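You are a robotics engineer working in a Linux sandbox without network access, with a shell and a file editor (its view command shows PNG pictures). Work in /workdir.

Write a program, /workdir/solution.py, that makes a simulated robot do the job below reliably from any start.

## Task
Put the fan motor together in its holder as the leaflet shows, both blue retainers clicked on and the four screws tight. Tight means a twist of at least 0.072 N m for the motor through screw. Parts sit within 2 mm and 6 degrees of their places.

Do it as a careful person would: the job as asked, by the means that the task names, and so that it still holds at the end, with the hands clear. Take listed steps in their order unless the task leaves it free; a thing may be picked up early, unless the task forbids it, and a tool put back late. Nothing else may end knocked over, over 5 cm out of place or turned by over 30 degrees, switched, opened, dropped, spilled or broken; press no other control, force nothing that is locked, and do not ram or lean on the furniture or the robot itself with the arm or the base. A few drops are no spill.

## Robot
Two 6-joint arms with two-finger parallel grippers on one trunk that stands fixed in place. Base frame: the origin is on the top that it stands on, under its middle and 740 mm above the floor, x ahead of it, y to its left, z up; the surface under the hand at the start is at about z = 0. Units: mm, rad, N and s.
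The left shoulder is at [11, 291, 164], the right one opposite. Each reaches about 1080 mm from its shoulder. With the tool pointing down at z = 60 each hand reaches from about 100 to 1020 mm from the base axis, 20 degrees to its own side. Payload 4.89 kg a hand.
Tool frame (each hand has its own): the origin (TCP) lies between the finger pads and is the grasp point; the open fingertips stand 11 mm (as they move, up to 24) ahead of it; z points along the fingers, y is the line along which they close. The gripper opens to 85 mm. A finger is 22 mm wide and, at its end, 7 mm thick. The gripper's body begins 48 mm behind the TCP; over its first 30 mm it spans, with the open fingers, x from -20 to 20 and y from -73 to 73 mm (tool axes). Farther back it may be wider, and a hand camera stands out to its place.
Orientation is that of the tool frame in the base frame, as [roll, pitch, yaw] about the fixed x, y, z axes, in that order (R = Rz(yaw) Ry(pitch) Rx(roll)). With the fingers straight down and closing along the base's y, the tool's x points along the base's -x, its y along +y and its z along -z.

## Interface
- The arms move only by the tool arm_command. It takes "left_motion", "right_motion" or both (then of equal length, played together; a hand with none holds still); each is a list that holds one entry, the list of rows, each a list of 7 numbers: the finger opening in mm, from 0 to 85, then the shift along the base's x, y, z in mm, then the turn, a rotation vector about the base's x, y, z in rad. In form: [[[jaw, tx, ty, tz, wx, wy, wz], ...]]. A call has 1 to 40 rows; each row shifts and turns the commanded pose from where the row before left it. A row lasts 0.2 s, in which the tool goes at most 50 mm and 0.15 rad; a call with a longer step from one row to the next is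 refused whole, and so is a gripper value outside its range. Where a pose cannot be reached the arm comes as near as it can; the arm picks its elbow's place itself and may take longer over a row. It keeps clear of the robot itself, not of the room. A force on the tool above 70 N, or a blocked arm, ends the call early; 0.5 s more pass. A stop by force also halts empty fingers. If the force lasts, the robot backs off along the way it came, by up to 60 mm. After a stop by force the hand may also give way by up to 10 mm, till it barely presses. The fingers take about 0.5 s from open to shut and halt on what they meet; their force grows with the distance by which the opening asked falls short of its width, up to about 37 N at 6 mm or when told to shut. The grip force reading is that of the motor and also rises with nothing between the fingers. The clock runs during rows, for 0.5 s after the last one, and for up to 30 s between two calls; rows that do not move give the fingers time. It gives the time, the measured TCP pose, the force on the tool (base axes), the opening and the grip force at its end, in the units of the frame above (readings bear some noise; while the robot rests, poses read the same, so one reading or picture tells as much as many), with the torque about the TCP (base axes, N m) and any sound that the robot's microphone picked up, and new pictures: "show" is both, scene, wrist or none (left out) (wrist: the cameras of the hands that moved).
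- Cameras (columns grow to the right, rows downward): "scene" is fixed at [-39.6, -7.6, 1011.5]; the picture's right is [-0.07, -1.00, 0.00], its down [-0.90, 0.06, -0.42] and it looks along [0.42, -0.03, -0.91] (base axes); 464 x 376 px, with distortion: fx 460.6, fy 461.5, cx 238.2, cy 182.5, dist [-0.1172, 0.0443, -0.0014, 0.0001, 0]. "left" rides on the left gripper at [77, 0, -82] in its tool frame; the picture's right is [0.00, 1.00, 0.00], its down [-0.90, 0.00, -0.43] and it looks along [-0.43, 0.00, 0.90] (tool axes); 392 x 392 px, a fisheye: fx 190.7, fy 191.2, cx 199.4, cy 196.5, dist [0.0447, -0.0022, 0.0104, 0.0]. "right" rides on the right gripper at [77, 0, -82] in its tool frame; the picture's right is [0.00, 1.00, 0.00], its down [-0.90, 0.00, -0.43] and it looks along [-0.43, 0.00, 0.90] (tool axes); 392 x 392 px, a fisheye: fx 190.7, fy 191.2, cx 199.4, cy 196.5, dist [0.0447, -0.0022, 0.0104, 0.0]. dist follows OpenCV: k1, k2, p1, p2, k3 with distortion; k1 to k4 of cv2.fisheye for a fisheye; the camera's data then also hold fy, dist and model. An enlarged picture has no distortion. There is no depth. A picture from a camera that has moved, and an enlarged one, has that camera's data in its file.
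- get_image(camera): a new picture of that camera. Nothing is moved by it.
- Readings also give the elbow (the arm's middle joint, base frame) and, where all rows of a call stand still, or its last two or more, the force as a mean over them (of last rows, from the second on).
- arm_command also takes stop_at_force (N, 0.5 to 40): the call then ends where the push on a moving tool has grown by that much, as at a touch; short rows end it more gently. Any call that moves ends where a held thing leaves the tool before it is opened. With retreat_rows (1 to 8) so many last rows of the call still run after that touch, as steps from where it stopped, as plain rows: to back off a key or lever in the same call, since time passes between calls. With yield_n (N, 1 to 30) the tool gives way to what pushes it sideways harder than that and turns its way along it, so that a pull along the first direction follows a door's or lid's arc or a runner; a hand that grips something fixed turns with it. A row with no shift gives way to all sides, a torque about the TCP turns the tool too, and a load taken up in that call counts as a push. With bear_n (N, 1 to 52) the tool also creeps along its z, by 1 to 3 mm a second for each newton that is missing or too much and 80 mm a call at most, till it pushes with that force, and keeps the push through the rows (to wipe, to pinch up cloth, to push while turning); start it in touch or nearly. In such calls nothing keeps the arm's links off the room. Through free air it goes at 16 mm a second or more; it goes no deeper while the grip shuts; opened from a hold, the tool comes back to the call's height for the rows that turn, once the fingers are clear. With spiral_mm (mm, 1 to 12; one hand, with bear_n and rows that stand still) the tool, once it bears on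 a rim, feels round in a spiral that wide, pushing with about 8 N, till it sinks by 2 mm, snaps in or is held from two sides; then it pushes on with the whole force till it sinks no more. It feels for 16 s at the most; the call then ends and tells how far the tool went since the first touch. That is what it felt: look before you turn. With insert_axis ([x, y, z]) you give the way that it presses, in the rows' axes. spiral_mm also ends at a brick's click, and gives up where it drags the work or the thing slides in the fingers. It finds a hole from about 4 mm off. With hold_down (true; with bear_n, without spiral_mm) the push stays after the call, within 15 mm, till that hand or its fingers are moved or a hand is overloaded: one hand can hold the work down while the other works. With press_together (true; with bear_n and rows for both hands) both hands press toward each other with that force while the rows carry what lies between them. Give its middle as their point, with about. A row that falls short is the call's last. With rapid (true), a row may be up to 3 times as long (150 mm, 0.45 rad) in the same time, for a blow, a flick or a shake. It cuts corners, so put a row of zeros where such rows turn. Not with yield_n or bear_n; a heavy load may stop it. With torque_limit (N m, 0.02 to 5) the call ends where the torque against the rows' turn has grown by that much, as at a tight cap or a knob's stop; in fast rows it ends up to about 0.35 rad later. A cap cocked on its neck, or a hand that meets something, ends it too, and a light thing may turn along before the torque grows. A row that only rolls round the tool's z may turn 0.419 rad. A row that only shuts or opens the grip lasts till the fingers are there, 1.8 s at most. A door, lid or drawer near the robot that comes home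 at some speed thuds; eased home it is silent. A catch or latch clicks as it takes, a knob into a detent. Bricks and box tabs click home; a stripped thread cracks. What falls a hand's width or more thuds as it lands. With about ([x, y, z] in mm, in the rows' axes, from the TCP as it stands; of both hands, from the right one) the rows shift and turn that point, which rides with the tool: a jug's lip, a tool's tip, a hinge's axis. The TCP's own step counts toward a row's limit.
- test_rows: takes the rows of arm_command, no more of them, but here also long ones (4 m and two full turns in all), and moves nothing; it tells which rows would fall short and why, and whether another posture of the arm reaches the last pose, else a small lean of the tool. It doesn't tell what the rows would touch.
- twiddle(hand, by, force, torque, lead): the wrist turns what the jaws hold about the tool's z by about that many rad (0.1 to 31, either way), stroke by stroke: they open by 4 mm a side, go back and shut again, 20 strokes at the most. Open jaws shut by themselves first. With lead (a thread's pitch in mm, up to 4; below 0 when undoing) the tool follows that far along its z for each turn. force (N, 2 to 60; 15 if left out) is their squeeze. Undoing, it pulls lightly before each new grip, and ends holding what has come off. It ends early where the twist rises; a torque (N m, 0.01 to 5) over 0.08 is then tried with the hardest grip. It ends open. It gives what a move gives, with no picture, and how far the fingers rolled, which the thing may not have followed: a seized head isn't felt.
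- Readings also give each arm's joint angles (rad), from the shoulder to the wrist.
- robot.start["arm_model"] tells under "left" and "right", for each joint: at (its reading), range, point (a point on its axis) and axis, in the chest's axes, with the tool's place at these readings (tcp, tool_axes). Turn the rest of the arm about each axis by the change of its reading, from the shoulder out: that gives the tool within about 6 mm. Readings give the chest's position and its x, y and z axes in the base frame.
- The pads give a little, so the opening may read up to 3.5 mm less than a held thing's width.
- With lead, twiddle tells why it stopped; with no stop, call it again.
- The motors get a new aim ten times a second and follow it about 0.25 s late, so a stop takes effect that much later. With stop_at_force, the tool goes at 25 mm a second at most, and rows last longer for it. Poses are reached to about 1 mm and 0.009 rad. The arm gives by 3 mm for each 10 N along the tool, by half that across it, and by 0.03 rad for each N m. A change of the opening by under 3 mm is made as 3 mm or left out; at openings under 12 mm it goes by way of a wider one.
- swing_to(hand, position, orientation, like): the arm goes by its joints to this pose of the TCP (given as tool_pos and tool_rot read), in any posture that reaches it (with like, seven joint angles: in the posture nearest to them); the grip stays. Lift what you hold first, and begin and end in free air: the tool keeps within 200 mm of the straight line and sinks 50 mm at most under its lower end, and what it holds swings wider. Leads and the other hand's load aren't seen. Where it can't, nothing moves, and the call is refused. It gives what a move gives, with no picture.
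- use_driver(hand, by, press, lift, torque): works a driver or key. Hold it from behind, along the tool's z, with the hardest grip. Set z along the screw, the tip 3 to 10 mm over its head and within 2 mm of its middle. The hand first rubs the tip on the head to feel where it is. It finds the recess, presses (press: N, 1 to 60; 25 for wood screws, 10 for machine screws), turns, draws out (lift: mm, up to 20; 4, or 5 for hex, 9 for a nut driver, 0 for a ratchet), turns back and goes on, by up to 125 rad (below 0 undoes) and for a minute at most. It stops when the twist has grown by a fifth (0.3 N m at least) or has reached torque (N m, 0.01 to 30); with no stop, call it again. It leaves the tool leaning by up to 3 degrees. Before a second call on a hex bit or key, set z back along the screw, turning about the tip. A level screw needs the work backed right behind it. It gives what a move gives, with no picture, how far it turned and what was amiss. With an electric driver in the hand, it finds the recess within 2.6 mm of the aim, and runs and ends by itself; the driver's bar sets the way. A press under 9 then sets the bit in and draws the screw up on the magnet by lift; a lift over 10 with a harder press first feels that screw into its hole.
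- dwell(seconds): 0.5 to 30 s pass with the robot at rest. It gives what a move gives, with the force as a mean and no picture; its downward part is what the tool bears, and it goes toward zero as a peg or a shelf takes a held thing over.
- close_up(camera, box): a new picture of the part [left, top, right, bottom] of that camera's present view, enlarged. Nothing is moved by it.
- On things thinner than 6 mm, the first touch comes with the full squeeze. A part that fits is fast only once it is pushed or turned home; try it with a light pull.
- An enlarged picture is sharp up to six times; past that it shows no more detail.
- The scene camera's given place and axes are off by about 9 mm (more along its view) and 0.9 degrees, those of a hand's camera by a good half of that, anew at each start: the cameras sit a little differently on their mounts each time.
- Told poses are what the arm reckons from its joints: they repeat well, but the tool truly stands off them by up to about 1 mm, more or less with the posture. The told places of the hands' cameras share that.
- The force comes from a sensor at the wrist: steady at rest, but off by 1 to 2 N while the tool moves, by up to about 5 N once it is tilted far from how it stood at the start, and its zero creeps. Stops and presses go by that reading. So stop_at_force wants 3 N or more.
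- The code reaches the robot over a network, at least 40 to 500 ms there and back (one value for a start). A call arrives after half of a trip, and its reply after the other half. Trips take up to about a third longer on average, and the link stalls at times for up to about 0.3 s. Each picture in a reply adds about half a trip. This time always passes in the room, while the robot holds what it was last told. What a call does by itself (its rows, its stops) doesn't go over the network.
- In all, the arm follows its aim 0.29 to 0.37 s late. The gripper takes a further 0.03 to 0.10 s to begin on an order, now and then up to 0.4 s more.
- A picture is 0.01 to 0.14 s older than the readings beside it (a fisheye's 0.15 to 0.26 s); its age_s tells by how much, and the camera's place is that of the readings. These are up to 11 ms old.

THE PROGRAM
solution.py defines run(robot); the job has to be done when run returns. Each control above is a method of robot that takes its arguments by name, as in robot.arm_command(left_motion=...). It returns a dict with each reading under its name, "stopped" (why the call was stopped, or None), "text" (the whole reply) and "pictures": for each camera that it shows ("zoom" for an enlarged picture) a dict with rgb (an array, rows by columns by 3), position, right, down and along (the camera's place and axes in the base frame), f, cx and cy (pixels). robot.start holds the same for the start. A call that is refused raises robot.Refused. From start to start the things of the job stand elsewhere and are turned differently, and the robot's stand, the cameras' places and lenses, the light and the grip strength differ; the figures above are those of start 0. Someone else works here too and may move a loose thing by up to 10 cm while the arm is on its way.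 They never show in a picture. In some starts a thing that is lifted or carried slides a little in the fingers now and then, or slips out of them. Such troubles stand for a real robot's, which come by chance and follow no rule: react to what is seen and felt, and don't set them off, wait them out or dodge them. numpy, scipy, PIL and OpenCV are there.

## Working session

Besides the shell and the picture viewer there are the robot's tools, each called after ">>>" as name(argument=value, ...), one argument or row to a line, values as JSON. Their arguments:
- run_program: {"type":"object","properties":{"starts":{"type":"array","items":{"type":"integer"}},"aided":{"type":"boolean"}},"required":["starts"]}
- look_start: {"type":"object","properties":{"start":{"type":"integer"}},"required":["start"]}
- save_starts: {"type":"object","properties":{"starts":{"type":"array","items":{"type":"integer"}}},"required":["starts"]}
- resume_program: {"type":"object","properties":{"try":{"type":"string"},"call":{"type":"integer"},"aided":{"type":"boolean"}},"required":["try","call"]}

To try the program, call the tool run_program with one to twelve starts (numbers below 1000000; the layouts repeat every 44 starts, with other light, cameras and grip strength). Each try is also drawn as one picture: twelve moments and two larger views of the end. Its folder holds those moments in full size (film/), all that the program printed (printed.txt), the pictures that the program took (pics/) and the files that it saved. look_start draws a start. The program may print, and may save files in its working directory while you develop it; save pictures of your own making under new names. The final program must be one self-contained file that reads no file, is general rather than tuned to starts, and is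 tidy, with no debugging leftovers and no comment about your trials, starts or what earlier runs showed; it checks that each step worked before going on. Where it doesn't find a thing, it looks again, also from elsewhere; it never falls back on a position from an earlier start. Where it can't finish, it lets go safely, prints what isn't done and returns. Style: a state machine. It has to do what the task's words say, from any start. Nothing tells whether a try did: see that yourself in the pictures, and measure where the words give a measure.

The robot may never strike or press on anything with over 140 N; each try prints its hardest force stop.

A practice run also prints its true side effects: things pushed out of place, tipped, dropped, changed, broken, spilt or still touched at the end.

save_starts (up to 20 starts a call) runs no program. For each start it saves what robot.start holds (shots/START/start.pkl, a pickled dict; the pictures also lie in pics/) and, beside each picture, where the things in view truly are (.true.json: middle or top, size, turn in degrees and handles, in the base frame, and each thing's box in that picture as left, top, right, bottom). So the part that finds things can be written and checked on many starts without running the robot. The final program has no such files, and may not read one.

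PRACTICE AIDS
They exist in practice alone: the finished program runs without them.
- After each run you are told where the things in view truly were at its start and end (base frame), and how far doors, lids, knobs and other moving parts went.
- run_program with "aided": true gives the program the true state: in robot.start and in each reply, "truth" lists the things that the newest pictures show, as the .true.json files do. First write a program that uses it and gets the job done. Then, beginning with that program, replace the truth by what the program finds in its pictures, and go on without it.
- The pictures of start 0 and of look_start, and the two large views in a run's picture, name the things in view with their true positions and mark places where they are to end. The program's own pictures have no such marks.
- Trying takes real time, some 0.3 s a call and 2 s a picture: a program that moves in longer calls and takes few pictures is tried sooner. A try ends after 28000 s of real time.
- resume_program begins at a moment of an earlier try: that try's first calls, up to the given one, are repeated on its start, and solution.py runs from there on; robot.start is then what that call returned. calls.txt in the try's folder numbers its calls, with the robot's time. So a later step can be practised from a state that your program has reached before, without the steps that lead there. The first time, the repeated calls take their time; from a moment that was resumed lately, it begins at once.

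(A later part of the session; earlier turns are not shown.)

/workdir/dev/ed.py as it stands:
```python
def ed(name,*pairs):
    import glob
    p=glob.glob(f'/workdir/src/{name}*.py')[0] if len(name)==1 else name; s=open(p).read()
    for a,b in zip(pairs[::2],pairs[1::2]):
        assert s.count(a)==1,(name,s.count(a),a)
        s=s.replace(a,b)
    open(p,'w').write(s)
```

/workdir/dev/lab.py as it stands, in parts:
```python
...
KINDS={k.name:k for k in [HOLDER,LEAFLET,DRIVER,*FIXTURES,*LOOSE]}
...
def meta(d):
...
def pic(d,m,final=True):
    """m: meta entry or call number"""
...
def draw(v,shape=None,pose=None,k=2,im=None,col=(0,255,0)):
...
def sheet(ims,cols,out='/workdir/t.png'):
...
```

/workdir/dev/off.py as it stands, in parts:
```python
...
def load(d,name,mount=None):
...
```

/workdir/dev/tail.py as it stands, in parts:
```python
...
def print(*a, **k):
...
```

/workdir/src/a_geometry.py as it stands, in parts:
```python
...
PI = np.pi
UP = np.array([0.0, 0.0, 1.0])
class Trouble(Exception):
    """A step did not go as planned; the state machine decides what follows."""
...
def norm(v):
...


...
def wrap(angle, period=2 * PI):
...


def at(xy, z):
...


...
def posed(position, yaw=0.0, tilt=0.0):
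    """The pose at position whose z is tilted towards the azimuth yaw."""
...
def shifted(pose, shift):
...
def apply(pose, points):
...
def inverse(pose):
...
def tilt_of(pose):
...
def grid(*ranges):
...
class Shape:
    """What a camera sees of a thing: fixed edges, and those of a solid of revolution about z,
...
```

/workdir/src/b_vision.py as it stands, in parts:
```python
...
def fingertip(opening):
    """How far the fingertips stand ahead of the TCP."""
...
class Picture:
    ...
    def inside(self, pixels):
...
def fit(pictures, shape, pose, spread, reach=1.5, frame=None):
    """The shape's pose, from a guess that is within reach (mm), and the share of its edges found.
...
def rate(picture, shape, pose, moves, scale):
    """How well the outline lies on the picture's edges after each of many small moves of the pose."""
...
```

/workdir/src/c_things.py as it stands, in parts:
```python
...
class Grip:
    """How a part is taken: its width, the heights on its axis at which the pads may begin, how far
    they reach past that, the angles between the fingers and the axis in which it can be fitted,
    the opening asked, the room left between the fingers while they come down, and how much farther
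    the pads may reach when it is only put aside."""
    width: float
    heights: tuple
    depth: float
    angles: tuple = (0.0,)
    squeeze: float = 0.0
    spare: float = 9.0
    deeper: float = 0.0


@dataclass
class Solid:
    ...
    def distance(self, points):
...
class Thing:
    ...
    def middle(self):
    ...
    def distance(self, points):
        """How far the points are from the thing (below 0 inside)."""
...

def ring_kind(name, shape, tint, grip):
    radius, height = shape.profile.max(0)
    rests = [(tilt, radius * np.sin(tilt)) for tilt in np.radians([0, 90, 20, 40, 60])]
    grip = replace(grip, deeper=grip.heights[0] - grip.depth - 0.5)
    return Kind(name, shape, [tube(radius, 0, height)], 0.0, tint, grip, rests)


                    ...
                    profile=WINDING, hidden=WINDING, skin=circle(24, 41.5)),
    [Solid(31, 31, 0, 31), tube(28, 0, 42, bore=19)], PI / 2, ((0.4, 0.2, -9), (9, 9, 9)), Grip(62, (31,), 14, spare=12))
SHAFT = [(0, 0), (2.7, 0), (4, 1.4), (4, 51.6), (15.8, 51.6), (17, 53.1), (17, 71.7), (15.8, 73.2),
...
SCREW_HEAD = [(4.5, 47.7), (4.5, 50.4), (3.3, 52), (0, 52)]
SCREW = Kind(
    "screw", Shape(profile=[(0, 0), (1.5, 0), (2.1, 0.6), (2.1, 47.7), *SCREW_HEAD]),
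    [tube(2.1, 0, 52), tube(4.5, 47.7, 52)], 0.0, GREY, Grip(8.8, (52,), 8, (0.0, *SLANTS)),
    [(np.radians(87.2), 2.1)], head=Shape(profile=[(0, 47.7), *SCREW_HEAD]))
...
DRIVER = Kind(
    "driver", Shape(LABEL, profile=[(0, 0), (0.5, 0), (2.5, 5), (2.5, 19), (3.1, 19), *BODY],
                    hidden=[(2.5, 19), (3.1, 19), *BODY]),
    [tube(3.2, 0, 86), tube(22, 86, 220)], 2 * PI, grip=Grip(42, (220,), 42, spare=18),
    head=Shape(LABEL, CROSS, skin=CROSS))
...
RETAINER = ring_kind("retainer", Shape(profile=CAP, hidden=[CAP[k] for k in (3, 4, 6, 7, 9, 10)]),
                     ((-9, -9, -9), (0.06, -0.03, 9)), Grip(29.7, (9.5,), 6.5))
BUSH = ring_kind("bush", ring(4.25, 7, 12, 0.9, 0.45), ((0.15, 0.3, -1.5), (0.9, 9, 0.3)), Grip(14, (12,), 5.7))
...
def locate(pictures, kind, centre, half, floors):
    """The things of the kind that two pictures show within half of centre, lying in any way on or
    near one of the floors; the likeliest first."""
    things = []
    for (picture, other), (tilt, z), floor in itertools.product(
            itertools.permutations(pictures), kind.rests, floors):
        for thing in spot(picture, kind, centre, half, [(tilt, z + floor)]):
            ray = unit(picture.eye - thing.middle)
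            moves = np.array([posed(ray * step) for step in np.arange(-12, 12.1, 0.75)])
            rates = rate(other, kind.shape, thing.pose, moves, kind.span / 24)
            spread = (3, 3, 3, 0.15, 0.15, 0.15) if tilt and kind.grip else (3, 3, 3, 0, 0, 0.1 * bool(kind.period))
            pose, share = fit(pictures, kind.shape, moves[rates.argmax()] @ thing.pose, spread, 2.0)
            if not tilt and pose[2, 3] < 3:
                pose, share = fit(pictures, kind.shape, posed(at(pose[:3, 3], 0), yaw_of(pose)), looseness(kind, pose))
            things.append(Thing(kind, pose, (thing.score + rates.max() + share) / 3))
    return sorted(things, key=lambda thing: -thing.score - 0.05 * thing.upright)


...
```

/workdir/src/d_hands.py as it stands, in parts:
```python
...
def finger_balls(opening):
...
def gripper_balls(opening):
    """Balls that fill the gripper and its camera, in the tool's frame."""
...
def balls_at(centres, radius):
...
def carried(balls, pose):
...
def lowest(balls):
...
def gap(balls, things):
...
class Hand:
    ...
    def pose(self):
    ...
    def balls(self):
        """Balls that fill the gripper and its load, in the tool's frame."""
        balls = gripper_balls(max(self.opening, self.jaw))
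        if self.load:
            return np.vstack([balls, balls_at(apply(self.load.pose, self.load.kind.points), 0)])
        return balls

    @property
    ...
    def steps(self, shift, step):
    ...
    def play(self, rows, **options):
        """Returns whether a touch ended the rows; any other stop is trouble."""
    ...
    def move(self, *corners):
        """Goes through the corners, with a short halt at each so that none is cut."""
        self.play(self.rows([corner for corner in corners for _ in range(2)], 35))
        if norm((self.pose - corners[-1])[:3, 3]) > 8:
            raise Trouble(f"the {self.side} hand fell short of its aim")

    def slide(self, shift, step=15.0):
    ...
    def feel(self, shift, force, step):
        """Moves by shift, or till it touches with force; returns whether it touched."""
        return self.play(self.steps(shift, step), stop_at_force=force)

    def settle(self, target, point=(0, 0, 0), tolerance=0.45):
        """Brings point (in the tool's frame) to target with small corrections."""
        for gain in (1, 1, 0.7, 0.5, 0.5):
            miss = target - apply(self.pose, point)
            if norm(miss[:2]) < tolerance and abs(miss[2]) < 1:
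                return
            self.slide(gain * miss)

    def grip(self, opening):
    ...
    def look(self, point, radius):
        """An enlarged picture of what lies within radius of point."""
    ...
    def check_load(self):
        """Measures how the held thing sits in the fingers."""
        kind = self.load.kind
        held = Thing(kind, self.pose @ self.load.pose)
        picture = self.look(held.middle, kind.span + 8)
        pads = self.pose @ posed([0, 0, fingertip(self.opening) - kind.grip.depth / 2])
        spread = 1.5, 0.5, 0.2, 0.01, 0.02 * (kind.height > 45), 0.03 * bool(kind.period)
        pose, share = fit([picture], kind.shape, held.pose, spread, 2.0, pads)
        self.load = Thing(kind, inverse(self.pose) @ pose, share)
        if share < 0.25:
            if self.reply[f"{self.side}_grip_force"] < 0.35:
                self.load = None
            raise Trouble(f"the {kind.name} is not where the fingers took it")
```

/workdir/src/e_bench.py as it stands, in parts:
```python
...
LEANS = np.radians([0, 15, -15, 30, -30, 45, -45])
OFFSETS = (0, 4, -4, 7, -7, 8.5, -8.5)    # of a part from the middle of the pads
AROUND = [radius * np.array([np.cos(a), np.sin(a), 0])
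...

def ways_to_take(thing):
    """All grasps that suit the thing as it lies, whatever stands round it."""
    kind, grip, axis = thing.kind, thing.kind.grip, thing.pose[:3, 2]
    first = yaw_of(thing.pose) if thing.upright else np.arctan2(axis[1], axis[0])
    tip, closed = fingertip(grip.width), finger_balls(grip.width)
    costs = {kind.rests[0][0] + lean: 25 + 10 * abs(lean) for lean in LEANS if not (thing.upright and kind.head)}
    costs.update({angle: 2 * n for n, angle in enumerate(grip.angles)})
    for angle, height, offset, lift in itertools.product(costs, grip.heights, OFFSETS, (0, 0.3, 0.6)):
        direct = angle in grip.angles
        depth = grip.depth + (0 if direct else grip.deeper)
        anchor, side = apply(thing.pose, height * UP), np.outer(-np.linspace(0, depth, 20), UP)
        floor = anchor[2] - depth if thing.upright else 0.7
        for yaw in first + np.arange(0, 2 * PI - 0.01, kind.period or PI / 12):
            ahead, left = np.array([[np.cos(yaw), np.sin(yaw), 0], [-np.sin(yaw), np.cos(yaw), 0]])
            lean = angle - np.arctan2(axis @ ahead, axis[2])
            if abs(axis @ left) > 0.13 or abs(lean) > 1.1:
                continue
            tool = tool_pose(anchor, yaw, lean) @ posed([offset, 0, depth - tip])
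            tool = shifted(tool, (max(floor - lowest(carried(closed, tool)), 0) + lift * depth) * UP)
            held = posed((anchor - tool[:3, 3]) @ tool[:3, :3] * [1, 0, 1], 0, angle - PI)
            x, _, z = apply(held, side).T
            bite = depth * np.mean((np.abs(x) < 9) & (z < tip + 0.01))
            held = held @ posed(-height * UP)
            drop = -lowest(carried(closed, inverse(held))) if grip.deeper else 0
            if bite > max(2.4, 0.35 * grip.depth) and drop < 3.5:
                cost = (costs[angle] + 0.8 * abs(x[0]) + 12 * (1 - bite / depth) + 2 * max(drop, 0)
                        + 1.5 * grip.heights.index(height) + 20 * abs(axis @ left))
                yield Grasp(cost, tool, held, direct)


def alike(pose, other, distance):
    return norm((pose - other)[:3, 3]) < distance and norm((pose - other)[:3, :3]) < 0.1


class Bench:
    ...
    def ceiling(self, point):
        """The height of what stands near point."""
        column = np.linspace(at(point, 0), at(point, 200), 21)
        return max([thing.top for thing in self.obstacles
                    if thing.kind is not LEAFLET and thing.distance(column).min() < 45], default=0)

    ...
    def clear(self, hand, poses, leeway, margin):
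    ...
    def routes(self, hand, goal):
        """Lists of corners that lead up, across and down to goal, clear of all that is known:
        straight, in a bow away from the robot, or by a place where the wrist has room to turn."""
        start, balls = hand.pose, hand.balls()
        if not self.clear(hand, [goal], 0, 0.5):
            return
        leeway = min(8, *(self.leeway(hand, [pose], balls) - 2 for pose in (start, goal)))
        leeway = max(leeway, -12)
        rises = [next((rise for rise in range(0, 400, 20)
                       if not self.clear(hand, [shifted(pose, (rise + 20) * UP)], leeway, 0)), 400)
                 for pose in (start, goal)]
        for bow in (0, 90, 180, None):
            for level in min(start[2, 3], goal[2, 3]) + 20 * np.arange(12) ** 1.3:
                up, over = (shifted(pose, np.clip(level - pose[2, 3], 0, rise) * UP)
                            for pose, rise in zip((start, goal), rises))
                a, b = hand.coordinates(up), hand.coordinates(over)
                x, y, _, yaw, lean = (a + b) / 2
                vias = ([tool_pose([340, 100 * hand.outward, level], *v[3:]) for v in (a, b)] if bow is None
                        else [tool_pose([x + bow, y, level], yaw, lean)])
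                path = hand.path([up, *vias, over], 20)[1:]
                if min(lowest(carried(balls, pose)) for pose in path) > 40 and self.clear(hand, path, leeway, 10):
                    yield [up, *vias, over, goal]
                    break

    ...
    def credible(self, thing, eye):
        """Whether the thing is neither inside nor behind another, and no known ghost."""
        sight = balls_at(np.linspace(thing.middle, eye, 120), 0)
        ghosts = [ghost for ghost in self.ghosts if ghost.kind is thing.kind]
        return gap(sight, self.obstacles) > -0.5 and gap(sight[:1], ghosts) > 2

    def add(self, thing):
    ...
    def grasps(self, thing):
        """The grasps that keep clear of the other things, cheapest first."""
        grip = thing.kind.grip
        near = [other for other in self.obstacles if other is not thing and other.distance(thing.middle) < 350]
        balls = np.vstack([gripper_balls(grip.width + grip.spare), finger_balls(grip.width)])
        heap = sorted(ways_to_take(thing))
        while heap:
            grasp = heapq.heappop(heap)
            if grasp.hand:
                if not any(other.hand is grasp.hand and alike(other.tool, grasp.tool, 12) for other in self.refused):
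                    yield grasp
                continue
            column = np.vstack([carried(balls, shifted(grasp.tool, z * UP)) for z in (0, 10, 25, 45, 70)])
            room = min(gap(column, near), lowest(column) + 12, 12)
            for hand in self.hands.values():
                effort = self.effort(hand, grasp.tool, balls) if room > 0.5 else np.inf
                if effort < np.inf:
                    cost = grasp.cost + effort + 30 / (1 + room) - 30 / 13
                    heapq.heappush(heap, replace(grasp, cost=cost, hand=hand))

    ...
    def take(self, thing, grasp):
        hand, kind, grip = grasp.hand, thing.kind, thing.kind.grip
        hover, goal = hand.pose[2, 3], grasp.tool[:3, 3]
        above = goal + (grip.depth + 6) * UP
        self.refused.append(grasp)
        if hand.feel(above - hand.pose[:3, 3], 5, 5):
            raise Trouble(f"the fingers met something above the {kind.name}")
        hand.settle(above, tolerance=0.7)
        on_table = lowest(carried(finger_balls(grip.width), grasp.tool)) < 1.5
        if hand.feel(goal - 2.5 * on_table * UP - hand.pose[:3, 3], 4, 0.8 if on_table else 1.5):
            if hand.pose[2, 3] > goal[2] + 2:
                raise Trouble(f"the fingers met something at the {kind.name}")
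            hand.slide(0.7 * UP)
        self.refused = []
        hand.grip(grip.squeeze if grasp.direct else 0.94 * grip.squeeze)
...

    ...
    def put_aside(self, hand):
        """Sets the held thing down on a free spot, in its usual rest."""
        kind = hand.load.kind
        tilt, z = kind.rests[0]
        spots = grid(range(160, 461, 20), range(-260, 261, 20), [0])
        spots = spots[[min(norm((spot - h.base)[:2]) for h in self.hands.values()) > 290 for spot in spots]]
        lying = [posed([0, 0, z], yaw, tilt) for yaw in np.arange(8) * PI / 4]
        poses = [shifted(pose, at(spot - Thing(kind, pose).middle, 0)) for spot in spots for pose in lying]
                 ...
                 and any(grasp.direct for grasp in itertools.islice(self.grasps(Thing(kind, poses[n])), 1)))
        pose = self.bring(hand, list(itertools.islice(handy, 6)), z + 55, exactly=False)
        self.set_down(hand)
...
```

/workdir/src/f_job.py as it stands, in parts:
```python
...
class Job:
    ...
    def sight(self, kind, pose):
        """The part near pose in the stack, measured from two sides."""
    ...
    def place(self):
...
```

```bash
cd /workdir && rm -rf /tmp/src_v2 && cp -r src /tmp/src_v2 && cat > /tmp/e1.py <<'EOF'
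exec(open('/workdir/dev/ed.py').read())
ed('d',
'''        """Balls that fill the gripper and its load, in the tool's frame."""
        balls = gripper_balls(max(self.opening, self.jaw))
        if self.load:
            return np.vstack([balls, balls_at(apply(self.load.pose, self.load.kind.points), 0)])
        return balls
''',
'''        """Balls that fill the gripper and its load, or the fingers' next place, in the tool's frame."""
        balls = gripper_balls(self.opening)
        if self.load:
            return np.vstack([balls, balls_at(apply(self.load.pose, self.load.kind.points), 0)])
        return np.vstack([balls, gripper_balls(self.jaw)]) if abs(self.jaw - self.opening) > 3 else balls
''',
"for _ in range(2)], 35))", "for _ in range(2)], 28))",
'''        """Moves by shift, or till it touches with force; returns whether it touched."""
        return self.play(self.steps(shift, step), stop_at_force=force)
''',
'''        """Moves by shift, or till it touches with force; returns whether it touched.
        The force reading jumps at times, so an early touch must come twice at one place."""
        goal, before = self.pose[:3, 3] + shift, np.inf
        while self.play(self.steps(goal - self.pose[:3, 3], step), stop_at_force=force):
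            left = norm(goal - self.pose[:3, 3])
            if left < 3.5 or before - left < 1.2:
                return True
            before, step = left, min(step, 2)
        return False
''')
ed('c',
'''    the opening asked, the room left between the fingers while they come down, and how much farther
    the pads may reach when it is only put aside."""''',
'''    the opening asked, the room left between the fingers while they come down, how much farther
    the pads may reach when it is only put aside, and the step between the yaws that suit it."""''',
"    deeper: float = 0.0\n", "    deeper: float = 0.0\n    yaw_step: float = PI / 12\n",
"Grip(62, (31,), 14, spare=12)", "Grip(62, (31,), 14, spare=12, yaw_step=PI / 2)",
"Grip(42, (220,), 42, spare=18)", "Grip(42, (220,), 42, spare=18, yaw_step=2 * PI)",
'''def ring_kind(name, shape, tint, grip):
    radius, height = shape.profile.max(0)
    rests = [(tilt, radius * np.sin(tilt)) for tilt in np.radians([0, 90, 20, 40, 60])]
''',
'''def ring_kind(name, shape, tint, grip, tilts=(0, 90, 20, 40, 60)):
    radius, height = shape.profile.max(0)
    rests = [(t, radius * np.sin(t) + height * max(-np.cos(t), 0)) for t in np.radians(tilts)]
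''',
"Grip(29.7, (9.5,), 6.5))", "Grip(29.7, (9.5,), 6.5),\n                     (0, 90, 180, 20, 40, 60, 160, 135))",
"            things.append(Thing(kind, pose, (thing.score + rates.max() + share) / 3))\n    return sorted(things, key",
"            things.append(Thing(kind, pose, (thing.score + rates.max() + share) / 3))\n    things = [thing for thing in things if thing.middle[2] > 0.5 * min(kind.radius, kind.height / 2)]\n    return sorted(things, key")
ed('e',
"(0, 4, -4, 7, -7, 8.5, -8.5)", "(0, 4, -4, 7, -7, 8.3, -8.3)",
'''    costs = {kind.rests[0][0] + lean: 25 + 10 * abs(lean) for lean in LEANS if not (thing.upright and kind.head)}
''',
'''    rest = PI / 2 if tilt_of(thing.pose) > 2.2 else kind.rests[0][0]    # overturned, it goes by its rim
    costs = {rest + lean: 25 + 10 * abs(lean) for lean in LEANS if not (thing.upright and kind.head)}
''',
"kind.period or PI / 12):", "grip.yaw_step):",
"            lean = angle - np.arctan2(axis @ ahead, axis[2])", "            lean = wrap(angle - np.arctan2(axis @ ahead, axis[2]))",
'''            bite = depth * np.mean((np.abs(x) < 9) & (z < tip + 0.01))
            held = held @ posed(-height * UP)
            drop = -lowest(carried(closed, inverse(held))) if grip.deeper else 0
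            if bite > max(2.4, 0.35 * grip.depth) and drop < 3.5:
                cost = (costs[angle] + 0.8 * abs(x[0]) + 12 * (1 - bite / depth) + 2 * max(drop, 0)
                        + 1.5 * grip.heights.index(height) + 20 * abs(axis @ left))
''',
'''            inside = np.minimum(11 - np.abs(x), tip - z)    # how far the line of touch is within the pads
            bite, spin = depth * np.mean(inside > -0.01), first - yaw if kind.period else 0
            held = held @ posed(-height * UP, spin)
            drop = -lowest(carried(closed, resting(kind, held) @ inverse(held))) if grip.deeper else 0
            if bite > 0.35 * grip.depth and inside.max() > 2 and drop < 3.5:
                cost = (costs[angle] + 0.8 * abs(x[0]) + 12 * (1 - bite / depth) + 2 * max(drop, 0)
                        + 10 * max(3 - inside.max(), 0) + 8 * abs(wrap(spin, PI / 2))
                        + 1.5 * grip.heights.index(height) + 20 * abs(axis @ left))
''',
'''def ways_to_take(thing):''',
'''def resting(kind, held):
    """The most usual rest in which a thing that is held so can be set down, as a pose."""
    angle = np.arctan2(-held[0, 2], -held[2, 2])
    tilt, z = min(kind.rests[:kind.usual + 1], key=lambda rest: abs(abs(angle) - rest[0]) > 1.1)
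    return posed(z * UP, 0, tilt)


def ways_to_take(thing):''',
"if min(lowest(carried(balls, pose)) for pose in path) > 40 and self.clear(hand, path, leeway, 10):",
"if min(lowest(carried(balls, pose)) for pose in path) > 45 and self.clear(hand, path, leeway, 14):",
'''        ghosts = [ghost for ghost in self.ghosts if ghost.kind is thing.kind]
        return gap(sight, self.obstacles) > -0.5 and gap(sight[:1], ghosts) > 2
''',
'''        return gap(sight, self.obstacles) > -0.5 and not any(
            ghost.kind is thing.kind and norm(ghost.middle - thing.middle) < 10 for ghost in self.ghosts)
''',
'''        balls = np.vstack([gripper_balls(grip.width + grip.spare), finger_balls(grip.width)])
''',
'''        opened = gripper_balls(grip.width + grip.spare)
        balls = np.vstack([opened, finger_balls(grip.width)])
''',
'''            column = np.vstack([carried(balls, shifted(grasp.tool, z * UP)) for z in (0, 10, 25, 45, 70)])
            room = min(gap(column, near), lowest(column) + 12, 12)
            for hand in self.hands.values():
''',
'''            swept = column(opened, grasp.tool)
            if gap(swept, [thing]) < 0.5 or lowest(swept) < -3:
                continue
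            room = min(gap(column(balls, grasp.tool), near), 12)
            for hand in self.hands.values():
''',
'''def alike(''', '''def column(balls, pose):
    """What the balls sweep on their way down to pose."""
    return np.vstack([carried(balls, shifted(pose, z * UP)) for z in (0, 10, 25, 45, 70)])


def alike(''',
'''        column = np.linspace(at(point, 0), at(point, 200), 21)
''', '''        plumb = np.linspace(at(point, 0), at(point, 200), 21)
''', "thing.distance(column).min() < 45", "thing.distance(plumb).min() < 45",
'''        if hand.feel(goal - 2.5 * on_table * UP - hand.pose[:3, 3], 4, 0.8 if on_table else 1.5):
            if hand.pose[2, 3] > goal[2] + 2:
                raise Trouble(f"the fingers met something at the {kind.name}")
            hand.slide(0.7 * UP)
''',
'''        hand.feel(goal - 2.5 * on_table * UP - hand.pose[:3, 3], 4, 0.8 if on_table else 1.5)
        if hand.pose[2, 3] > goal[2] + 2:
            raise Trouble(f"the fingers met something at the {kind.name}")
''',
'''        tilt, z = kind.rests[0]
''', '''        rest = resting(kind, hand.load.pose)
''',
"lying = [posed([0, 0, z], yaw, tilt) for yaw in np.arange(8) * PI / 4]", "lying = [posed(0.0, yaw) @ rest for yaw in np.arange(8) * PI / 4]",
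"6)), z + 55, exactly", "6)), rest[2, 3] + 55, exactly",
"on a free spot, in its usual rest.", "on a free spot from which it can be taken.")
EOF
python3 /tmp/e1.py && cat build.sh dev/lab.py
```

```text
#!/bin/sh
cd /workdir
if [ "$1" = final ]; then cat src/[a-z]_*.py > solution.py; else cat src/[a-z]_*.py dev/tail.py > solution.py; fi
python -m py_compile solution.py && wc -l solution.py
import glob,pickle,sys,time,os,json
for f in sorted(glob.glob('/workdir/src/[a-z]_*.py')):
    exec(compile(open(f).read(),f,'exec'))
np.set_printoptions(precision=2,suppress=True,linewidth=200)
KINDS={k.name:k for k in [HOLDER,LEAFLET,DRIVER,*FIXTURES,*LOOSE]}
NAME={'rear end shield':REAR_SHIELD,'wound stator':STATOR,'front end shield':FRONT_SHIELD,'motor rotor':ROTOR,'black spacer sleeve':SLEEVE,'oil felt ring':FELT,'bronze bush':BUSH,'red thrust washer':WASHER,'blue bearing retainer':RETAINER,'motor through screw':SCREW}
class FakeHand:
    def __init__(s,**k): s.__dict__.update(k)
_M={}
def meta(d):
    if d not in _M: _M[d]=pickle.load(open(f'/workdir/runs/{d}/meta.pkl','rb'))
    return _M[d]
def pic(d,m,final=True):
    """m: meta entry or call number"""
    M=meta(d)
    if not isinstance(m,dict): m=[q for q in M if q['n']==m][0]
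    fs=sorted(glob.glob(f'/workdir/runs/{d}/pics/*_zoom.json'),key=lambda f:int(os.path.basename(f).split('_')[0]))
    b=fs[len(fs)-len(M)+[q['n'] for q in M].index(m['n'])][:-5]
    data=json.load(open(b+'.json'));data['rgb']=cv2.imread(b+'.png')[...,::-1]
    c=[q for q in M if q['side']==m['side']][-1] if final else m
    p=Picture(data,FakeHand(told=m['told'],opening=m['opening'],mount=c['mount'],bias=c['bias'],shift=c['shift']));p.m=m
    return p
def state(d,n):
    fs=sorted((int(f.split('_')[-1][:-4]),f) for f in glob.glob(f'/workdir/runs/{d}/state_*.pkl'))
    s=pickle.load(open([f for k,f in fs if k<=n][-1],'rb'))
    for k in ('things','stack'): s[k]=[Thing(KINDS[a],b) for a,b in s[k]]
    return s
def draw(v,shape=None,pose=None,k=2,im=None,col=(0,255,0)):
    if im is None: im=cv2.resize(np.uint8(v.rgb),None,fx=k,fy=k,interpolation=cv2.INTER_CUBIC)
    if shape is not None:
        P=apply(pose,shape.outline(pose,v.eye)[:,:3]);ok=v.shows(P)
        for u,o in zip(v.project(P),ok):
            if abs(u).max()<1e4: cv2.circle(im,(int(round((u[0]+.5)*k-.5)),int(round((u[1]+.5)*k-.5))),1 if k>1 else 0,col if o else (255,0,255),-1)
    return im
def sheet(ims,cols,out='/workdir/t.png'):
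    h=max(i.shape[0] for i in ims);w=max(i.shape[1] for i in ims);rows=(len(ims)+cols-1)//cols
    o=np.zeros((h*rows,w*cols,3),np.uint8)
    for k,i in enumerate(ims): o[k//cols*h:k//cols*h+i.shape[0],k%cols*w:k%cols*w+i.shape[1]]=i
    cv2.imwrite(out,o[...,::-1])
def show(t):
    p=t.pose;a=p[:3,2];return '%s foot %s mid %s yaw %.1f tilt %.1f az %.0f sc %.2f'%(t.kind.name,p[:3,3],t.middle,np.degrees(yaw_of(p)),np.degrees(tilt_of(p)),np.degrees(np.arctan2(a[1],a[0])),t.score)
```

```bash
cd /workdir && cat > /tmp/e2.py <<'EOF'
exec(open('/workdir/dev/ed.py').read())
ed('c', "if thing.middle[2] > 0.5 * min(kind.radius, kind.height / 2)]", "if thing.bottom > -4]")
ed('d',
'''        """Measures how the held thing sits in the fingers."""
        kind = self.load.kind
        held = Thing(kind, self.pose @ self.load.pose)
        picture = self.look(held.middle, kind.span + 8)
        pads = self.pose @ posed([0, 0, fingertip(self.opening) - kind.grip.depth / 2])
        spread = 1.5, 0.5, 0.2, 0.01, 0.02 * (kind.height > 45), 0.03 * bool(kind.period)
        pose, share = fit([picture], kind.shape, held.pose, spread, 2.0, pads)
        self.load = Thing(kind, inverse(self.pose) @ pose, share)
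        if share < 0.25:
''',
'''        """Measures how the held thing sits in the fingers."""
        kind = self.load.kind
        held = Thing(kind, self.pose @ self.load.pose)
        held = follow(self.look(held.middle, kind.span + 10), held)
        self.load = Thing(kind, inverse(self.pose) @ held.pose, held.score)
        if held.score < 0.3:
''')
s=open('/workdir/src/c_things.py').read()
s+='''

def follow(picture, held):
    """The held thing as the picture shows it: where it was, or slid along the pads."""
    kind, tool = held.kind, picture.tool
    pads = tool @ posed([0, 0, fingertip(picture.opening) - kind.grip.depth / 2])
    spread = 1.5, 0.5, 0.2, 0.01, 0.02 * (kind.height > 45), 0.03 * bool(kind.period)
    pose, share = fit([picture], kind.shape, held.pose, spread, 2.0, pads)
    slides = grid(np.arange(-9, 9.1, 0.6), [0], np.arange(-6, 9.1, 0.6))
    moves = np.array([posed(tool[:3, :3] @ slide) for slide in slides])
    rates = rate(picture, kind.shape, held.pose, moves, min(kind.span / 24, 0.8))
    slid = fit([picture], kind.shape, moves[rates.argmax()] @ held.pose, (1, 0.5, 1, *spread[3:]), 1.5, pads)
    return Thing(kind, *slid) if slid[1] > share + 0.15 else Thing(kind, pose, share)
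'''
open('/workdir/src/c_things.py','w').write(s)
EOF
python3 /tmp/e2.py && cat > dev/t_follow.py <<'EOF'
exec(open('/workdir/dev/lab.py').read())
from collections import defaultdict
res=defaultdict(list)
for d in sys.argv[1:]:
    for m in meta(d):
        if m['who']!='check_load': continue
        p=pic(d,m); k=KINDS[m['load'][0]]; 
        ref=follow(p,Thing(k,p.tool@m['load'][1])); d0=(inverse(p.tool)@ref.pose-m['load'][1])[:3,3]
        if np.abs(d0).max()>1.8 or ref.score<0.45: print(d,m['n'],k.name,d0,'%.2f'%ref.score)
        if ref.score<0.45: continue
        for s in ((5,0,0),(-5,0,0),(0,0,-4),(3,0,-3)):
            t=follow(p,Thing(k,shifted(ref.pose,p.tool[:3,:3]@np.array(s,float))))
            e=(inverse(p.tool)@t.pose-inverse(p.tool)@ref.pose)[:3,3]
            res[k.name,s].append((abs(e[0]),abs(e[2]),t.score))
for name in dict.fromkeys(k for k,_ in res):
    print(name[:10].ljust(10),' | '.join('%s ok%3.0f%% ex%.1f ez%.1f badsc%.2f'%(s[::2],100*np.mean(ok:=(np.array(v)[:,0]<1)&(np.array(v)[:,1]<1.5)),np.median(np.array(v)[:,0]),np.median(np.array(v)[:,1]),np.median(np.array(v)[~ok,2]) if (~ok).any() else 0) for (k,s),v in res.items() if k==name))
EOF
OMP_NUM_THREADS=1 python3 dev/t_follow.py 025_start55 025_start54 025_start57 025_start59 025_start45 2>&1 | tail -40
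```

```text
025_start55 204 rear end shield [-4.25  0.33  0.84] 0.65
025_start55 298 rear end shield [-4.42  0.09  1.39] 0.40
025_start55 1016 screw [0.2  0.15 0.01] 0.43
025_start55 1130 driver [0.84 2.81 1.63] 0.75
025_start54 574 driver [0.39 1.81 0.01] 0.66
025_start57 715 screw [ 1.47 -0.27 -2.89] 0.60
025_start59 461 front end shield [-2.18  0.17  1.12] 0.81
rear end s (5, 0) ok100% ex0.2 ez0.2 badsc0.00 | (-5, 0) ok100% ex0.1 ez0.2 badsc0.00 | (0, -4) ok100% ex0.2 ez0.3 badsc0.00 | (3, -3) ok100% ex0.1 ez0.2 badsc0.00
bush       (5, 0) ok 90% ex0.4 ez0.5 badsc0.86 | (-5, 0) ok100% ex0.5 ez0.7 badsc0.00 | (0, -4) ok100% ex0.4 ez0.5 badsc0.00 | (3, -3) ok 20% ex2.1 ez3.0 badsc0.78
felt ring  (5, 0) ok 67% ex0.5 ez0.7 badsc0.57 | (-5, 0) ok 86% ex0.5 ez0.6 badsc0.63 | (0, -4) ok 67% ex0.4 ez0.5 badsc0.59 | (3, -3) ok 76% ex0.5 ez0.8 badsc0.50
retainer   (5, 0) ok 10% ex3.3 ez1.4 badsc0.43 | (-5, 0) ok 14% ex5.2 ez0.0 badsc0.34 | (0, -4) ok 19% ex1.7 ez3.4 badsc0.55 | (3, -3) ok 14% ex2.4 ez3.0 badsc0.48
washer     (5, 0) ok 82% ex0.6 ez0.7 badsc0.73 | (-5, 0) ok 86% ex0.4 ez0.6 badsc0.64 | (0, -4) ok 82% ex0.5 ez0.8 badsc0.75 | (3, -3) ok 64% ex0.3 ez0.4 badsc0.71
stator     (5, 0) ok100% ex0.2 ez0.4 badsc0.00 | (-5, 0) ok100% ex0.2 ez0.4 badsc0.00 | (0, -4) ok100% ex0.2 ez0.3 badsc0.00 | (3, -3) ok100% ex0.1 ez0.3 badsc0.00
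rotor      (5, 0) ok 82% ex0.2 ez0.4 badsc0.74 | (-5, 0) ok 91% ex0.2 ez0.6 badsc0.72 | (0, -4) ok 55% ex0.1 ez1.3 badsc0.69 | (3, -3) ok 55% ex0.2 ez1.4 badsc0.66
sleeve     (5, 0) ok 90% ex0.5 ez0.7 badsc0.64 | (-5, 0) ok 80% ex0.6 ez0.8 badsc0.61 | (0, -4) ok 90% ex0.6 ez0.9 badsc0.62 | (3, -3) ok 50% ex0.7 ez0.9 badsc0.74
front end  (5, 0) ok100% ex0.1 ez0.2 badsc0.00 | (-5, 0) ok100% ex0.1 ez0.2 badsc0.00 | (0, -4) ok100% ex0.1 ez0.2 badsc0.00 | (3, -3) ok100% ex0.1 ez0.2 badsc0.00
screw      (5, 0) ok 13% ex4.5 ez0.0 badsc0.53 | (-5, 0) ok  8% ex4.6 ez0.0 badsc0.51 | (0, -4) ok 10% ex0.6 ez4.0 badsc0.54 | (3, -3) ok  0% ex2.4 ez3.0 badsc0.58
driver     (5, 0) ok 63% ex0.1 ez0.9 badsc0.71 | (-5, 0) ok100% ex0.0 ez0.1 badsc0.00 | (0, -4) ok 67% ex0.1 ez1.1 badsc0.63 | (3, -3) ok 63% ex0.1 ez1.0 badsc0.57
```

```bash
cd /workdir && cat > /tmp/e3.py <<'EOF'
s=open('/workdir/src/c_things.py').read()
s=s[:s.index("def follow(")]
s+='''def follow(picture, held):
    """The held thing as the picture shows it: where it was, or slid along the pads."""
    kind, tool = held.kind, picture.tool
    pads = tool @ posed([0, 0, fingertip(picture.opening) - kind.grip.depth / 2])
    turns = 0.01, 0.02 * (kind.height > 45), 0.03 * bool(kind.period)
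    stayed = Thing(kind, *fit([picture], kind.shape, held.pose, (1.5, 0.5, 0.2, *turns), 2.0, pads))
    slides = grid(np.arange(-7.5, 8, 1.5), [0], np.arange(0, 0.5 * kind.grip.depth, 3)[:3]) @ tool[:3, :3].T
    slid = [Thing(kind, *fit([picture], kind.shape, shifted(held.pose, slide), (1, 0.5, 0.5, *turns), 1.2, pads))
            for slide in slides]
    return max(stayed, *slid, key=lambda thing: thing.score + 0.15 * (thing is stayed))
'''
open('/workdir/src/c_things.py','w').write(s)
EOF
python3 /tmp/e3.py && sed -i 's/((5,0,0),(-5,0,0),(0,0,-4),(3,0,-3))/((5,0,0),(-4,0,0),(0,0,-3.5),(3,0,-1))/' dev/t_follow.py && time OMP_NUM_THREADS=1 python3 dev/t_follow.py 025_start55 025_start54 025_start57 2>&1 | tail -40
```

```text
025_start55 204 rear end shield [-3.98  0.27  0.46] 0.61
025_start55 298 rear end shield [-5.12  0.24  0.08] 0.45
025_start55 1016 screw [-2.52 -0.26  3.05] 0.60
025_start55 1130 driver [ 0.66  2.71 -0.02] 0.60
025_start54 574 driver [0.39 1.81 0.01] 0.66
025_start57 715 screw [ 0.13 -0.4  -0.  ] 0.44
rear end s (5, 0) ok100% ex0.1 ez0.1 badsc0.00 | (-4, 0) ok100% ex0.1 ez0.1 badsc0.00 | (0, -3.5) ok100% ex0.1 ez0.1 badsc0.00 | (3, -1) ok 89% ex0.3 ez0.4 badsc0.37
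bush       (5, 0) ok100% ex0.2 ez0.2 badsc0.00 | (-4, 0) ok100% ex0.2 ez0.2 badsc0.00 | (0, -3.5) ok  0% ex2.3 ez3.1 badsc0.71 | (3, -1) ok100% ex0.8 ez1.0 badsc0.00
felt ring  (5, 0) ok100% ex0.1 ez0.1 badsc0.00 | (-4, 0) ok100% ex0.1 ez0.1 badsc0.00 | (0, -3.5) ok  0% ex2.6 ez3.3 badsc0.48 | (3, -1) ok100% ex0.7 ez1.0 badsc0.00
retainer   (5, 0) ok 85% ex0.2 ez0.2 badsc0.71 | (-4, 0) ok 85% ex0.2 ez0.2 badsc0.71 | (0, -3.5) ok100% ex0.1 ez0.1 badsc0.00 | (3, -1) ok 54% ex0.9 ez1.0 badsc0.74
washer     (5, 0) ok100% ex0.1 ez0.1 badsc0.00 | (-4, 0) ok100% ex0.1 ez0.1 badsc0.00 | (0, -3.5) ok  0% ex2.3 ez3.2 badsc0.63 | (3, -1) ok100% ex0.7 ez0.9 badsc0.00
stator     (5, 0) ok100% ex0.1 ez0.2 badsc0.00 | (-4, 0) ok100% ex0.1 ez0.2 badsc0.00 | (0, -3.5) ok100% ex0.3 ez0.4 badsc0.00 | (3, -1) ok100% ex0.3 ez0.6 badsc0.00
rotor      (5, 0) ok 86% ex0.1 ez0.3 badsc0.65 | (-4, 0) ok 86% ex0.1 ez0.3 badsc0.65 | (0, -3.5) ok 57% ex0.2 ez0.2 badsc0.76 | (3, -1) ok 86% ex0.1 ez0.4 badsc0.62
sleeve     (5, 0) ok100% ex0.1 ez0.1 badsc0.00 | (-4, 0) ok100% ex0.1 ez0.1 badsc0.00 | (0, -3.5) ok  0% ex2.2 ez3.2 badsc0.62 | (3, -1) ok100% ex0.7 ez1.0 badsc0.00
front end  (5, 0) ok100% ex0.1 ez0.2 badsc0.00 | (-4, 0) ok100% ex0.1 ez0.2 badsc0.00 | (0, -3.5) ok100% ex0.0 ez0.1 badsc0.00 | (3, -1) ok100% ex0.1 ez0.2 badsc0.00
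screw      (5, 0) ok 22% ex4.3 ez0.0 badsc0.55 | (-4, 0) ok 48% ex1.5 ez0.1 badsc0.57 | (0, -3.5) ok 26% ex0.4 ez3.5 badsc0.54 | (3, -1) ok 13% ex2.0 ez1.0 badsc0.53
driver     (5, 0) ok 78% ex0.1 ez0.4 badsc0.68 | (-4, 0) ok 83% ex0.0 ez0.1 badsc0.67 | (0, -3.5) ok 44% ex0.2 ez2.1 badsc0.71 | (3, -1) ok 17% ex0.2 ez1.7 badsc0.74
real	2m12.905s
user	2m9.949s
sys	0m0.196s
```

```bash
cd /workdir && cat > /tmp/v.py <<'EOF'
exec(open('/workdir/dev/lab.py').read())
ims=[]
for d,k in (('025_start55',SCREW),('025_start57',SCREW),('025_start54',DRIVER)):
    ms=[m for m in meta(d) if m['who']=='check_load' and m['load'][0]==k.name]
    for m in ms[:2]:
        p=pic(d,m); t=follow(p,Thing(k,p.tool@m['load'][1]))
        im=draw(p,k.shape,t.pose,k=1) if m is ms[1] else draw(p,k=1)
        ims.append(cv2.resize(im,(400,400)))
sheet(ims,3)
EOF
OMP_NUM_THREADS=1 python3 /tmp/v.py
```

```text
(no output)
```

View /workdir/t.png

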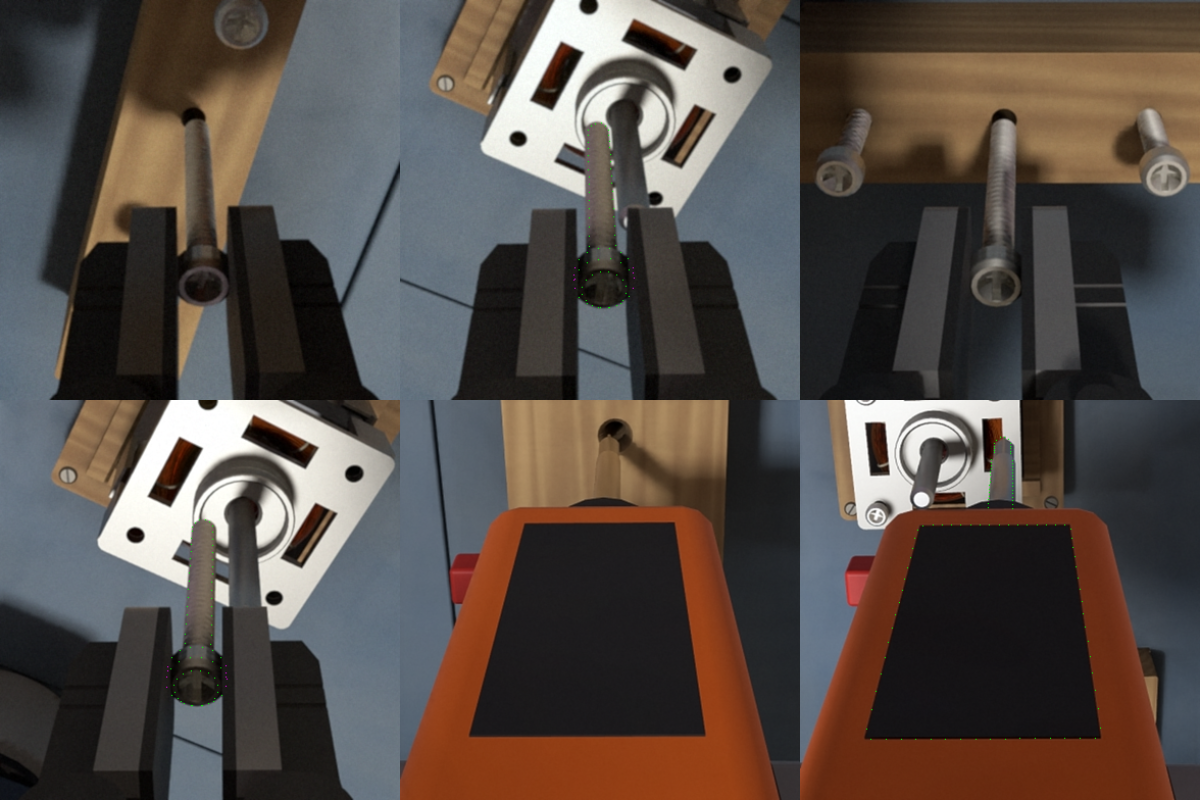

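```bash
cd /workdir && cat > /tmp/v.py <<'EOF'
exec(open('/workdir/dev/lab.py').read())
HEAD2=Shape(profile=[(0,44),(2.1,44),(2.1,47.7),*SCREW_HEAD],hidden=[(2.1,44),(2.1,47.7)])
for d in ('025_start55','025_start57','025_start54','025_start59'):
    ms=[m for m in meta(d) if m['who']=='check_load' and m['load'][0]=='screw']
    for m in ms[1::2]:
        p=pic(d,m); pose=p.tool@m['load'][1]; xs=np.arange(-8,8.1,0.4)
        moves=np.array([posed(p.tool[:3,0]*x) for x in xs]); out=[]
        for sh,sc in ((SCREW.head,0.2),(SCREW.shape,0.2),(SCREW.shape,0.4)):
            r=rate(p,sh,pose,moves,sc); far=np.abs(xs)>2
            out.append('near %.2f@%.1f far %.2f@%.1f'%(r[~far].max(),xs[~far][r[~far].argmax()],r[far].max(),xs[far][r[far].argmax()]))
        print(d[-2:],m['n'],' | '.join(out))
EOF
OMP_NUM_THREADS=1 python3 /tmp/v.py
```

```text
55 1019 near 0.60@-0.8 far 0.18@4.0 | near 0.45@-0.4 far 0.25@4.0 | near 0.64@-0.4 far 0.31@-5.2
55 1049 near 0.59@-0.4 far 0.17@-5.2 | near 0.53@-0.4 far 0.26@6.0 | near 0.53@-0.4 far 0.31@-4.4
55 1076 near 0.55@-0.4 far 0.23@-4.8 | near 0.64@-0.4 far 0.36@-2.8 | near 0.71@-0.8 far 0.45@-5.2
55 1105 near 0.51@-0.4 far 0.21@-4.4 | near 0.54@-0.4 far 0.36@-2.4 | near 0.62@-0.4 far 0.43@-2.4
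57 632 near 0.62@0.0 far 0.17@-7.6 | near 0.59@0.0 far 0.33@4.4 | near 0.66@0.0 far 0.32@2.4
57 662 near 0.47@0.0 far 0.20@-2.4 | near 0.55@-0.4 far 0.30@-4.0 | near 0.60@0.0 far 0.36@-6.4
57 688 near 0.55@-0.4 far 0.20@-6.0 | near 0.60@-0.4 far 0.36@-5.2 | near 0.58@0.0 far 0.38@4.0
57 715 near 0.58@-0.8 far 0.22@7.6 | near 0.43@-0.4 far 0.26@7.6 | near 0.48@-0.4 far 0.35@7.2
54 468 near 0.57@-0.8 far 0.33@3.6 | near 0.43@-1.2 far 0.31@-6.0 | near 0.40@-1.2 far 0.33@-6.0
54 497 near 0.52@0.4 far 0.17@2.4 | near 0.54@0.4 far 0.31@2.4 | near 0.59@0.4 far 0.43@-4.8
54 522 near 0.50@-0.4 far 0.18@-5.2 | near 0.38@-0.4 far 0.30@-5.2 | near 0.51@-0.4 far 0.48@-5.6
54 550 near 0.54@0.0 far 0.16@-5.2 | near 0.55@0.0 far 0.40@2.4 | near 0.65@0.4 far 0.40@-5.2
59 497 near 0.51@-0.4 far 0.13@-4.0 | near 0.53@-0.4 far 0.23@6.8 | near 0.51@-0.4 far 0.27@6.8
59 524 near 0.60@-1.2 far 0.11@-3.6 | near 0.46@-1.2 far 0.31@-6.8 | near 0.55@-1.2 far 0.39@-3.6
59 552 near 0.57@0.8 far 0.15@2.0 | near 0.54@0.8 far 0.32@5.6 | near 0.67@0.8 far 0.42@2.0
59 577 near 0.53@0.0 far 0.19@-6.8 | near 0.55@0.0 far 0.35@-2.4 | near 0.56@0.0 far 0.33@-4.4
```

```bash
cd /workdir && cat > /tmp/v.py <<'EOF'
exec(open('/workdir/dev/lab.py').read())
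from collections import defaultdict
R=defaultdict(list)
for d in ('025_start55','025_start57','025_start54','025_start59','025_start45','025_start52'):
    for m in [m for m in meta(d) if m['who']=='check_load']:
        k=KINDS[m['load'][0]]
        p=pic(d,m); pose=p.tool@m['load'][1]; xs=np.arange(-8,8.1,0.3)
        pads = p.tool @ posed([0, 0, fingertip(p.opening) - k.grip.depth / 2])
        pose,sh=fit([p],k.shape,pose,(1.5,.5,.2,0.01, 0.02 * (k.height > 45), 0.03 * bool(k.period)),2.0,pads)
        if sh<0.4: continue
        moves=np.array([posed(p.tool[:3,0]*x) for x in xs]); out=[]
        for sh,sc in ((k.shape,0.2),(k.shape,0.4),(k.head or k.shape,0.25)):
            r=rate(p,sh,pose,moves,sc); far=np.abs(xs)>1.7
            out+= [r[~far].max(), r[~far].max()-r[far].max()]
        R[k.name].append(out)
for k,v in R.items():
    v=np.array(v); print(k[:9].ljust(9),len(v),'med',np.median(v,0),'min',v.min(0))
EOF
OMP_NUM_THREADS=1 python3 /tmp/v.py
```

```text
rear end  13 med [0.71 0.44 0.68 0.41 0.71 0.44] min [0.58 0.34 0.56 0.32 0.58 0.34]
bush      22 med [0.78 0.5  0.76 0.4  0.78 0.48] min [0.7  0.43 0.66 0.33 0.69 0.4 ]
felt ring 23 med [0.73 0.52 0.71 0.45 0.72 0.5 ] min [0.58 0.38 0.62 0.35 0.58 0.36]
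retainer  23 med [0.62 0.38 0.63 0.26 0.65 0.34] min [0.5  0.23 0.55 0.12 0.53 0.21]
washer    24 med [0.77 0.48 0.77 0.38 0.78 0.46] min [0.64 0.37 0.67 0.27 0.66 0.34]
stator    13 med [0.78 0.53 0.79 0.54 0.78 0.53] min [0.68 0.38 0.69 0.37 0.68 0.38]
rotor     13 med [0.7  0.26 0.7  0.26 0.62 0.14] min [ 0.64  0.15  0.64  0.15  0.31 -0.58]
sleeve    12 med [0.71 0.46 0.67 0.37 0.69 0.43] min [0.56 0.37 0.53 0.22 0.58 0.35]
front end 11 med [0.77 0.45 0.76 0.41 0.77 0.45] min [0.68 0.36 0.68 0.34 0.68 0.36]
screw     40 med [0.57 0.2  0.63 0.22 0.56 0.32] min [0.43 0.08 0.41 0.08 0.33 0.23]
driver    30 med [0.72 0.38 0.79 0.35 0.98 0.55] min [0.62 0.31 0.65 0.29 0.95 0.51]
```

```bash
cd /workdir && cat > /tmp/e3.py <<'EOF'
s=open('/workdir/src/c_things.py').read()
s=s[:s.index("def follow(")]
s+='''def follow(picture, held):
    """The held thing as the picture shows it: where it was, or slid along the pads."""
    kind, tool = held.kind, picture.tool
    pads = tool @ posed([0, 0, fingertip(picture.opening) - kind.grip.depth / 2])
    spread = 1.5, 0.5, 0.2, 0.01, 0.02 * (kind.height > 45), 0.03 * bool(kind.period)
    pose, share = fit([picture], kind.shape, held.pose, spread, 2.0, pads)
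    slides = grid(np.arange(-9, 9.1, 0.3), [0], np.arange(-6, 9.1, 0.5) if kind.height > 100 else [0])
    moves, far = np.array([posed(tool[:3, :3] @ slide) for slide in slides]), np.abs(slides).max(1) > 1.3
    rates = rate(picture, kind.head if kind is SCREW else kind.shape, pose, moves, 0.25)
    if rates[far].max() > rates[~far].max() + 0.1:
        pose, share = fit([picture], kind.shape, moves[rates.argmax()] @ pose, spread, 1.0, pads)
    return Thing(kind, pose, share)
'''
open('/workdir/src/c_things.py','w').write(s)
EOF
python3 /tmp/e3.py && time OMP_NUM_THREADS=1 python3 dev/t_follow.py 025_start55 025_start54 025_start57 025_start45 2>&1 | tail -40
```

```text
025_start55 204 rear end shield [-3.65  0.24  0.07] 0.55
025_start55 298 rear end shield [-5.01  0.24 -0.  ] 0.45
025_start55 1016 screw [0.2  0.15 0.01] 0.43
025_start55 1130 driver [ 0.66  2.71 -0.02] 0.60
025_start54 574 driver [0.39 1.81 0.01] 0.66
025_start57 715 screw [ 0.13 -0.4  -0.  ] 0.44
rear end s (5, 0) ok100% ex0.0 ez0.0 badsc0.00 | (-4, 0) ok100% ex0.0 ez0.0 badsc0.00 | (0, -3.5) ok  0% ex1.6 ez3.5 badsc0.33 | (3, -1) ok 50% ex1.0 ez1.0 badsc0.24
bush       (5, 0) ok100% ex0.0 ez0.0 badsc0.00 | (-4, 0) ok100% ex0.0 ez0.0 badsc0.00 | (0, -3.5) ok  0% ex1.9 ez3.5 badsc0.38 | (3, -1) ok 75% ex0.8 ez1.0 badsc0.39
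felt ring  (5, 0) ok100% ex0.0 ez0.0 badsc0.00 | (-4, 0) ok100% ex0.0 ez0.0 badsc0.00 | (0, -3.5) ok  0% ex2.1 ez3.5 badsc0.40 | (3, -1) ok100% ex0.7 ez0.9 badsc0.00
retainer   (5, 0) ok100% ex0.0 ez0.0 badsc0.00 | (-4, 0) ok100% ex0.0 ez0.0 badsc0.00 | (0, -3.5) ok  0% ex1.5 ez3.5 badsc0.36 | (3, -1) ok 53% ex1.0 ez1.0 badsc0.57
washer     (5, 0) ok100% ex0.0 ez0.0 badsc0.00 | (-4, 0) ok100% ex0.0 ez0.0 badsc0.00 | (0, -3.5) ok  0% ex2.7 ez3.5 badsc0.60 | (3, -1) ok100% ex0.7 ez1.0 badsc0.00
stator     (5, 0) ok100% ex0.0 ez0.1 badsc0.00 | (-4, 0) ok100% ex0.0 ez0.1 badsc0.00 | (0, -3.5) ok  0% ex1.4 ez3.5 badsc0.32 | (3, -1) ok100% ex0.5 ez0.9 badsc0.00
rotor      (5, 0) ok 89% ex0.1 ez0.3 badsc0.78 | (-4, 0) ok 67% ex0.1 ez0.4 badsc0.70 | (0, -3.5) ok 22% ex0.2 ez1.9 badsc0.68 | (3, -1) ok 78% ex0.1 ez0.5 badsc0.67
sleeve     (5, 0) ok100% ex0.0 ez0.0 badsc0.00 | (-4, 0) ok100% ex0.0 ez0.0 badsc0.00 | (0, -3.5) ok  0% ex1.3 ez3.5 badsc0.36 | (3, -1) ok100% ex0.7 ez1.0 badsc0.00
front end  (5, 0) ok100% ex0.0 ez0.1 badsc0.00 | (-4, 0) ok100% ex0.0 ez0.1 badsc0.00 | (0, -3.5) ok  0% ex1.7 ez3.5 badsc0.31 | (3, -1) ok100% ex0.5 ez0.8 badsc0.00
screw      (5, 0) ok 97% ex0.1 ez0.0 badsc0.61 | (-4, 0) ok100% ex0.1 ez0.0 badsc0.00 | (0, -3.5) ok  0% ex2.3 ez3.5 badsc0.60 | (3, -1) ok 57% ex0.8 ez1.0 badsc0.57
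driver     (5, 0) ok 12% ex0.6 ez3.2 badsc0.60 | (-4, 0) ok 83% ex0.0 ez0.1 badsc0.64 | (0, -3.5) ok 12% ex0.4 ez2.7 badsc0.62 | (3, -1) ok 21% ex1.8 ez1.2 badsc0.56
real	0m33.236s
user	0m31.821s
sys	0m1.062s
```

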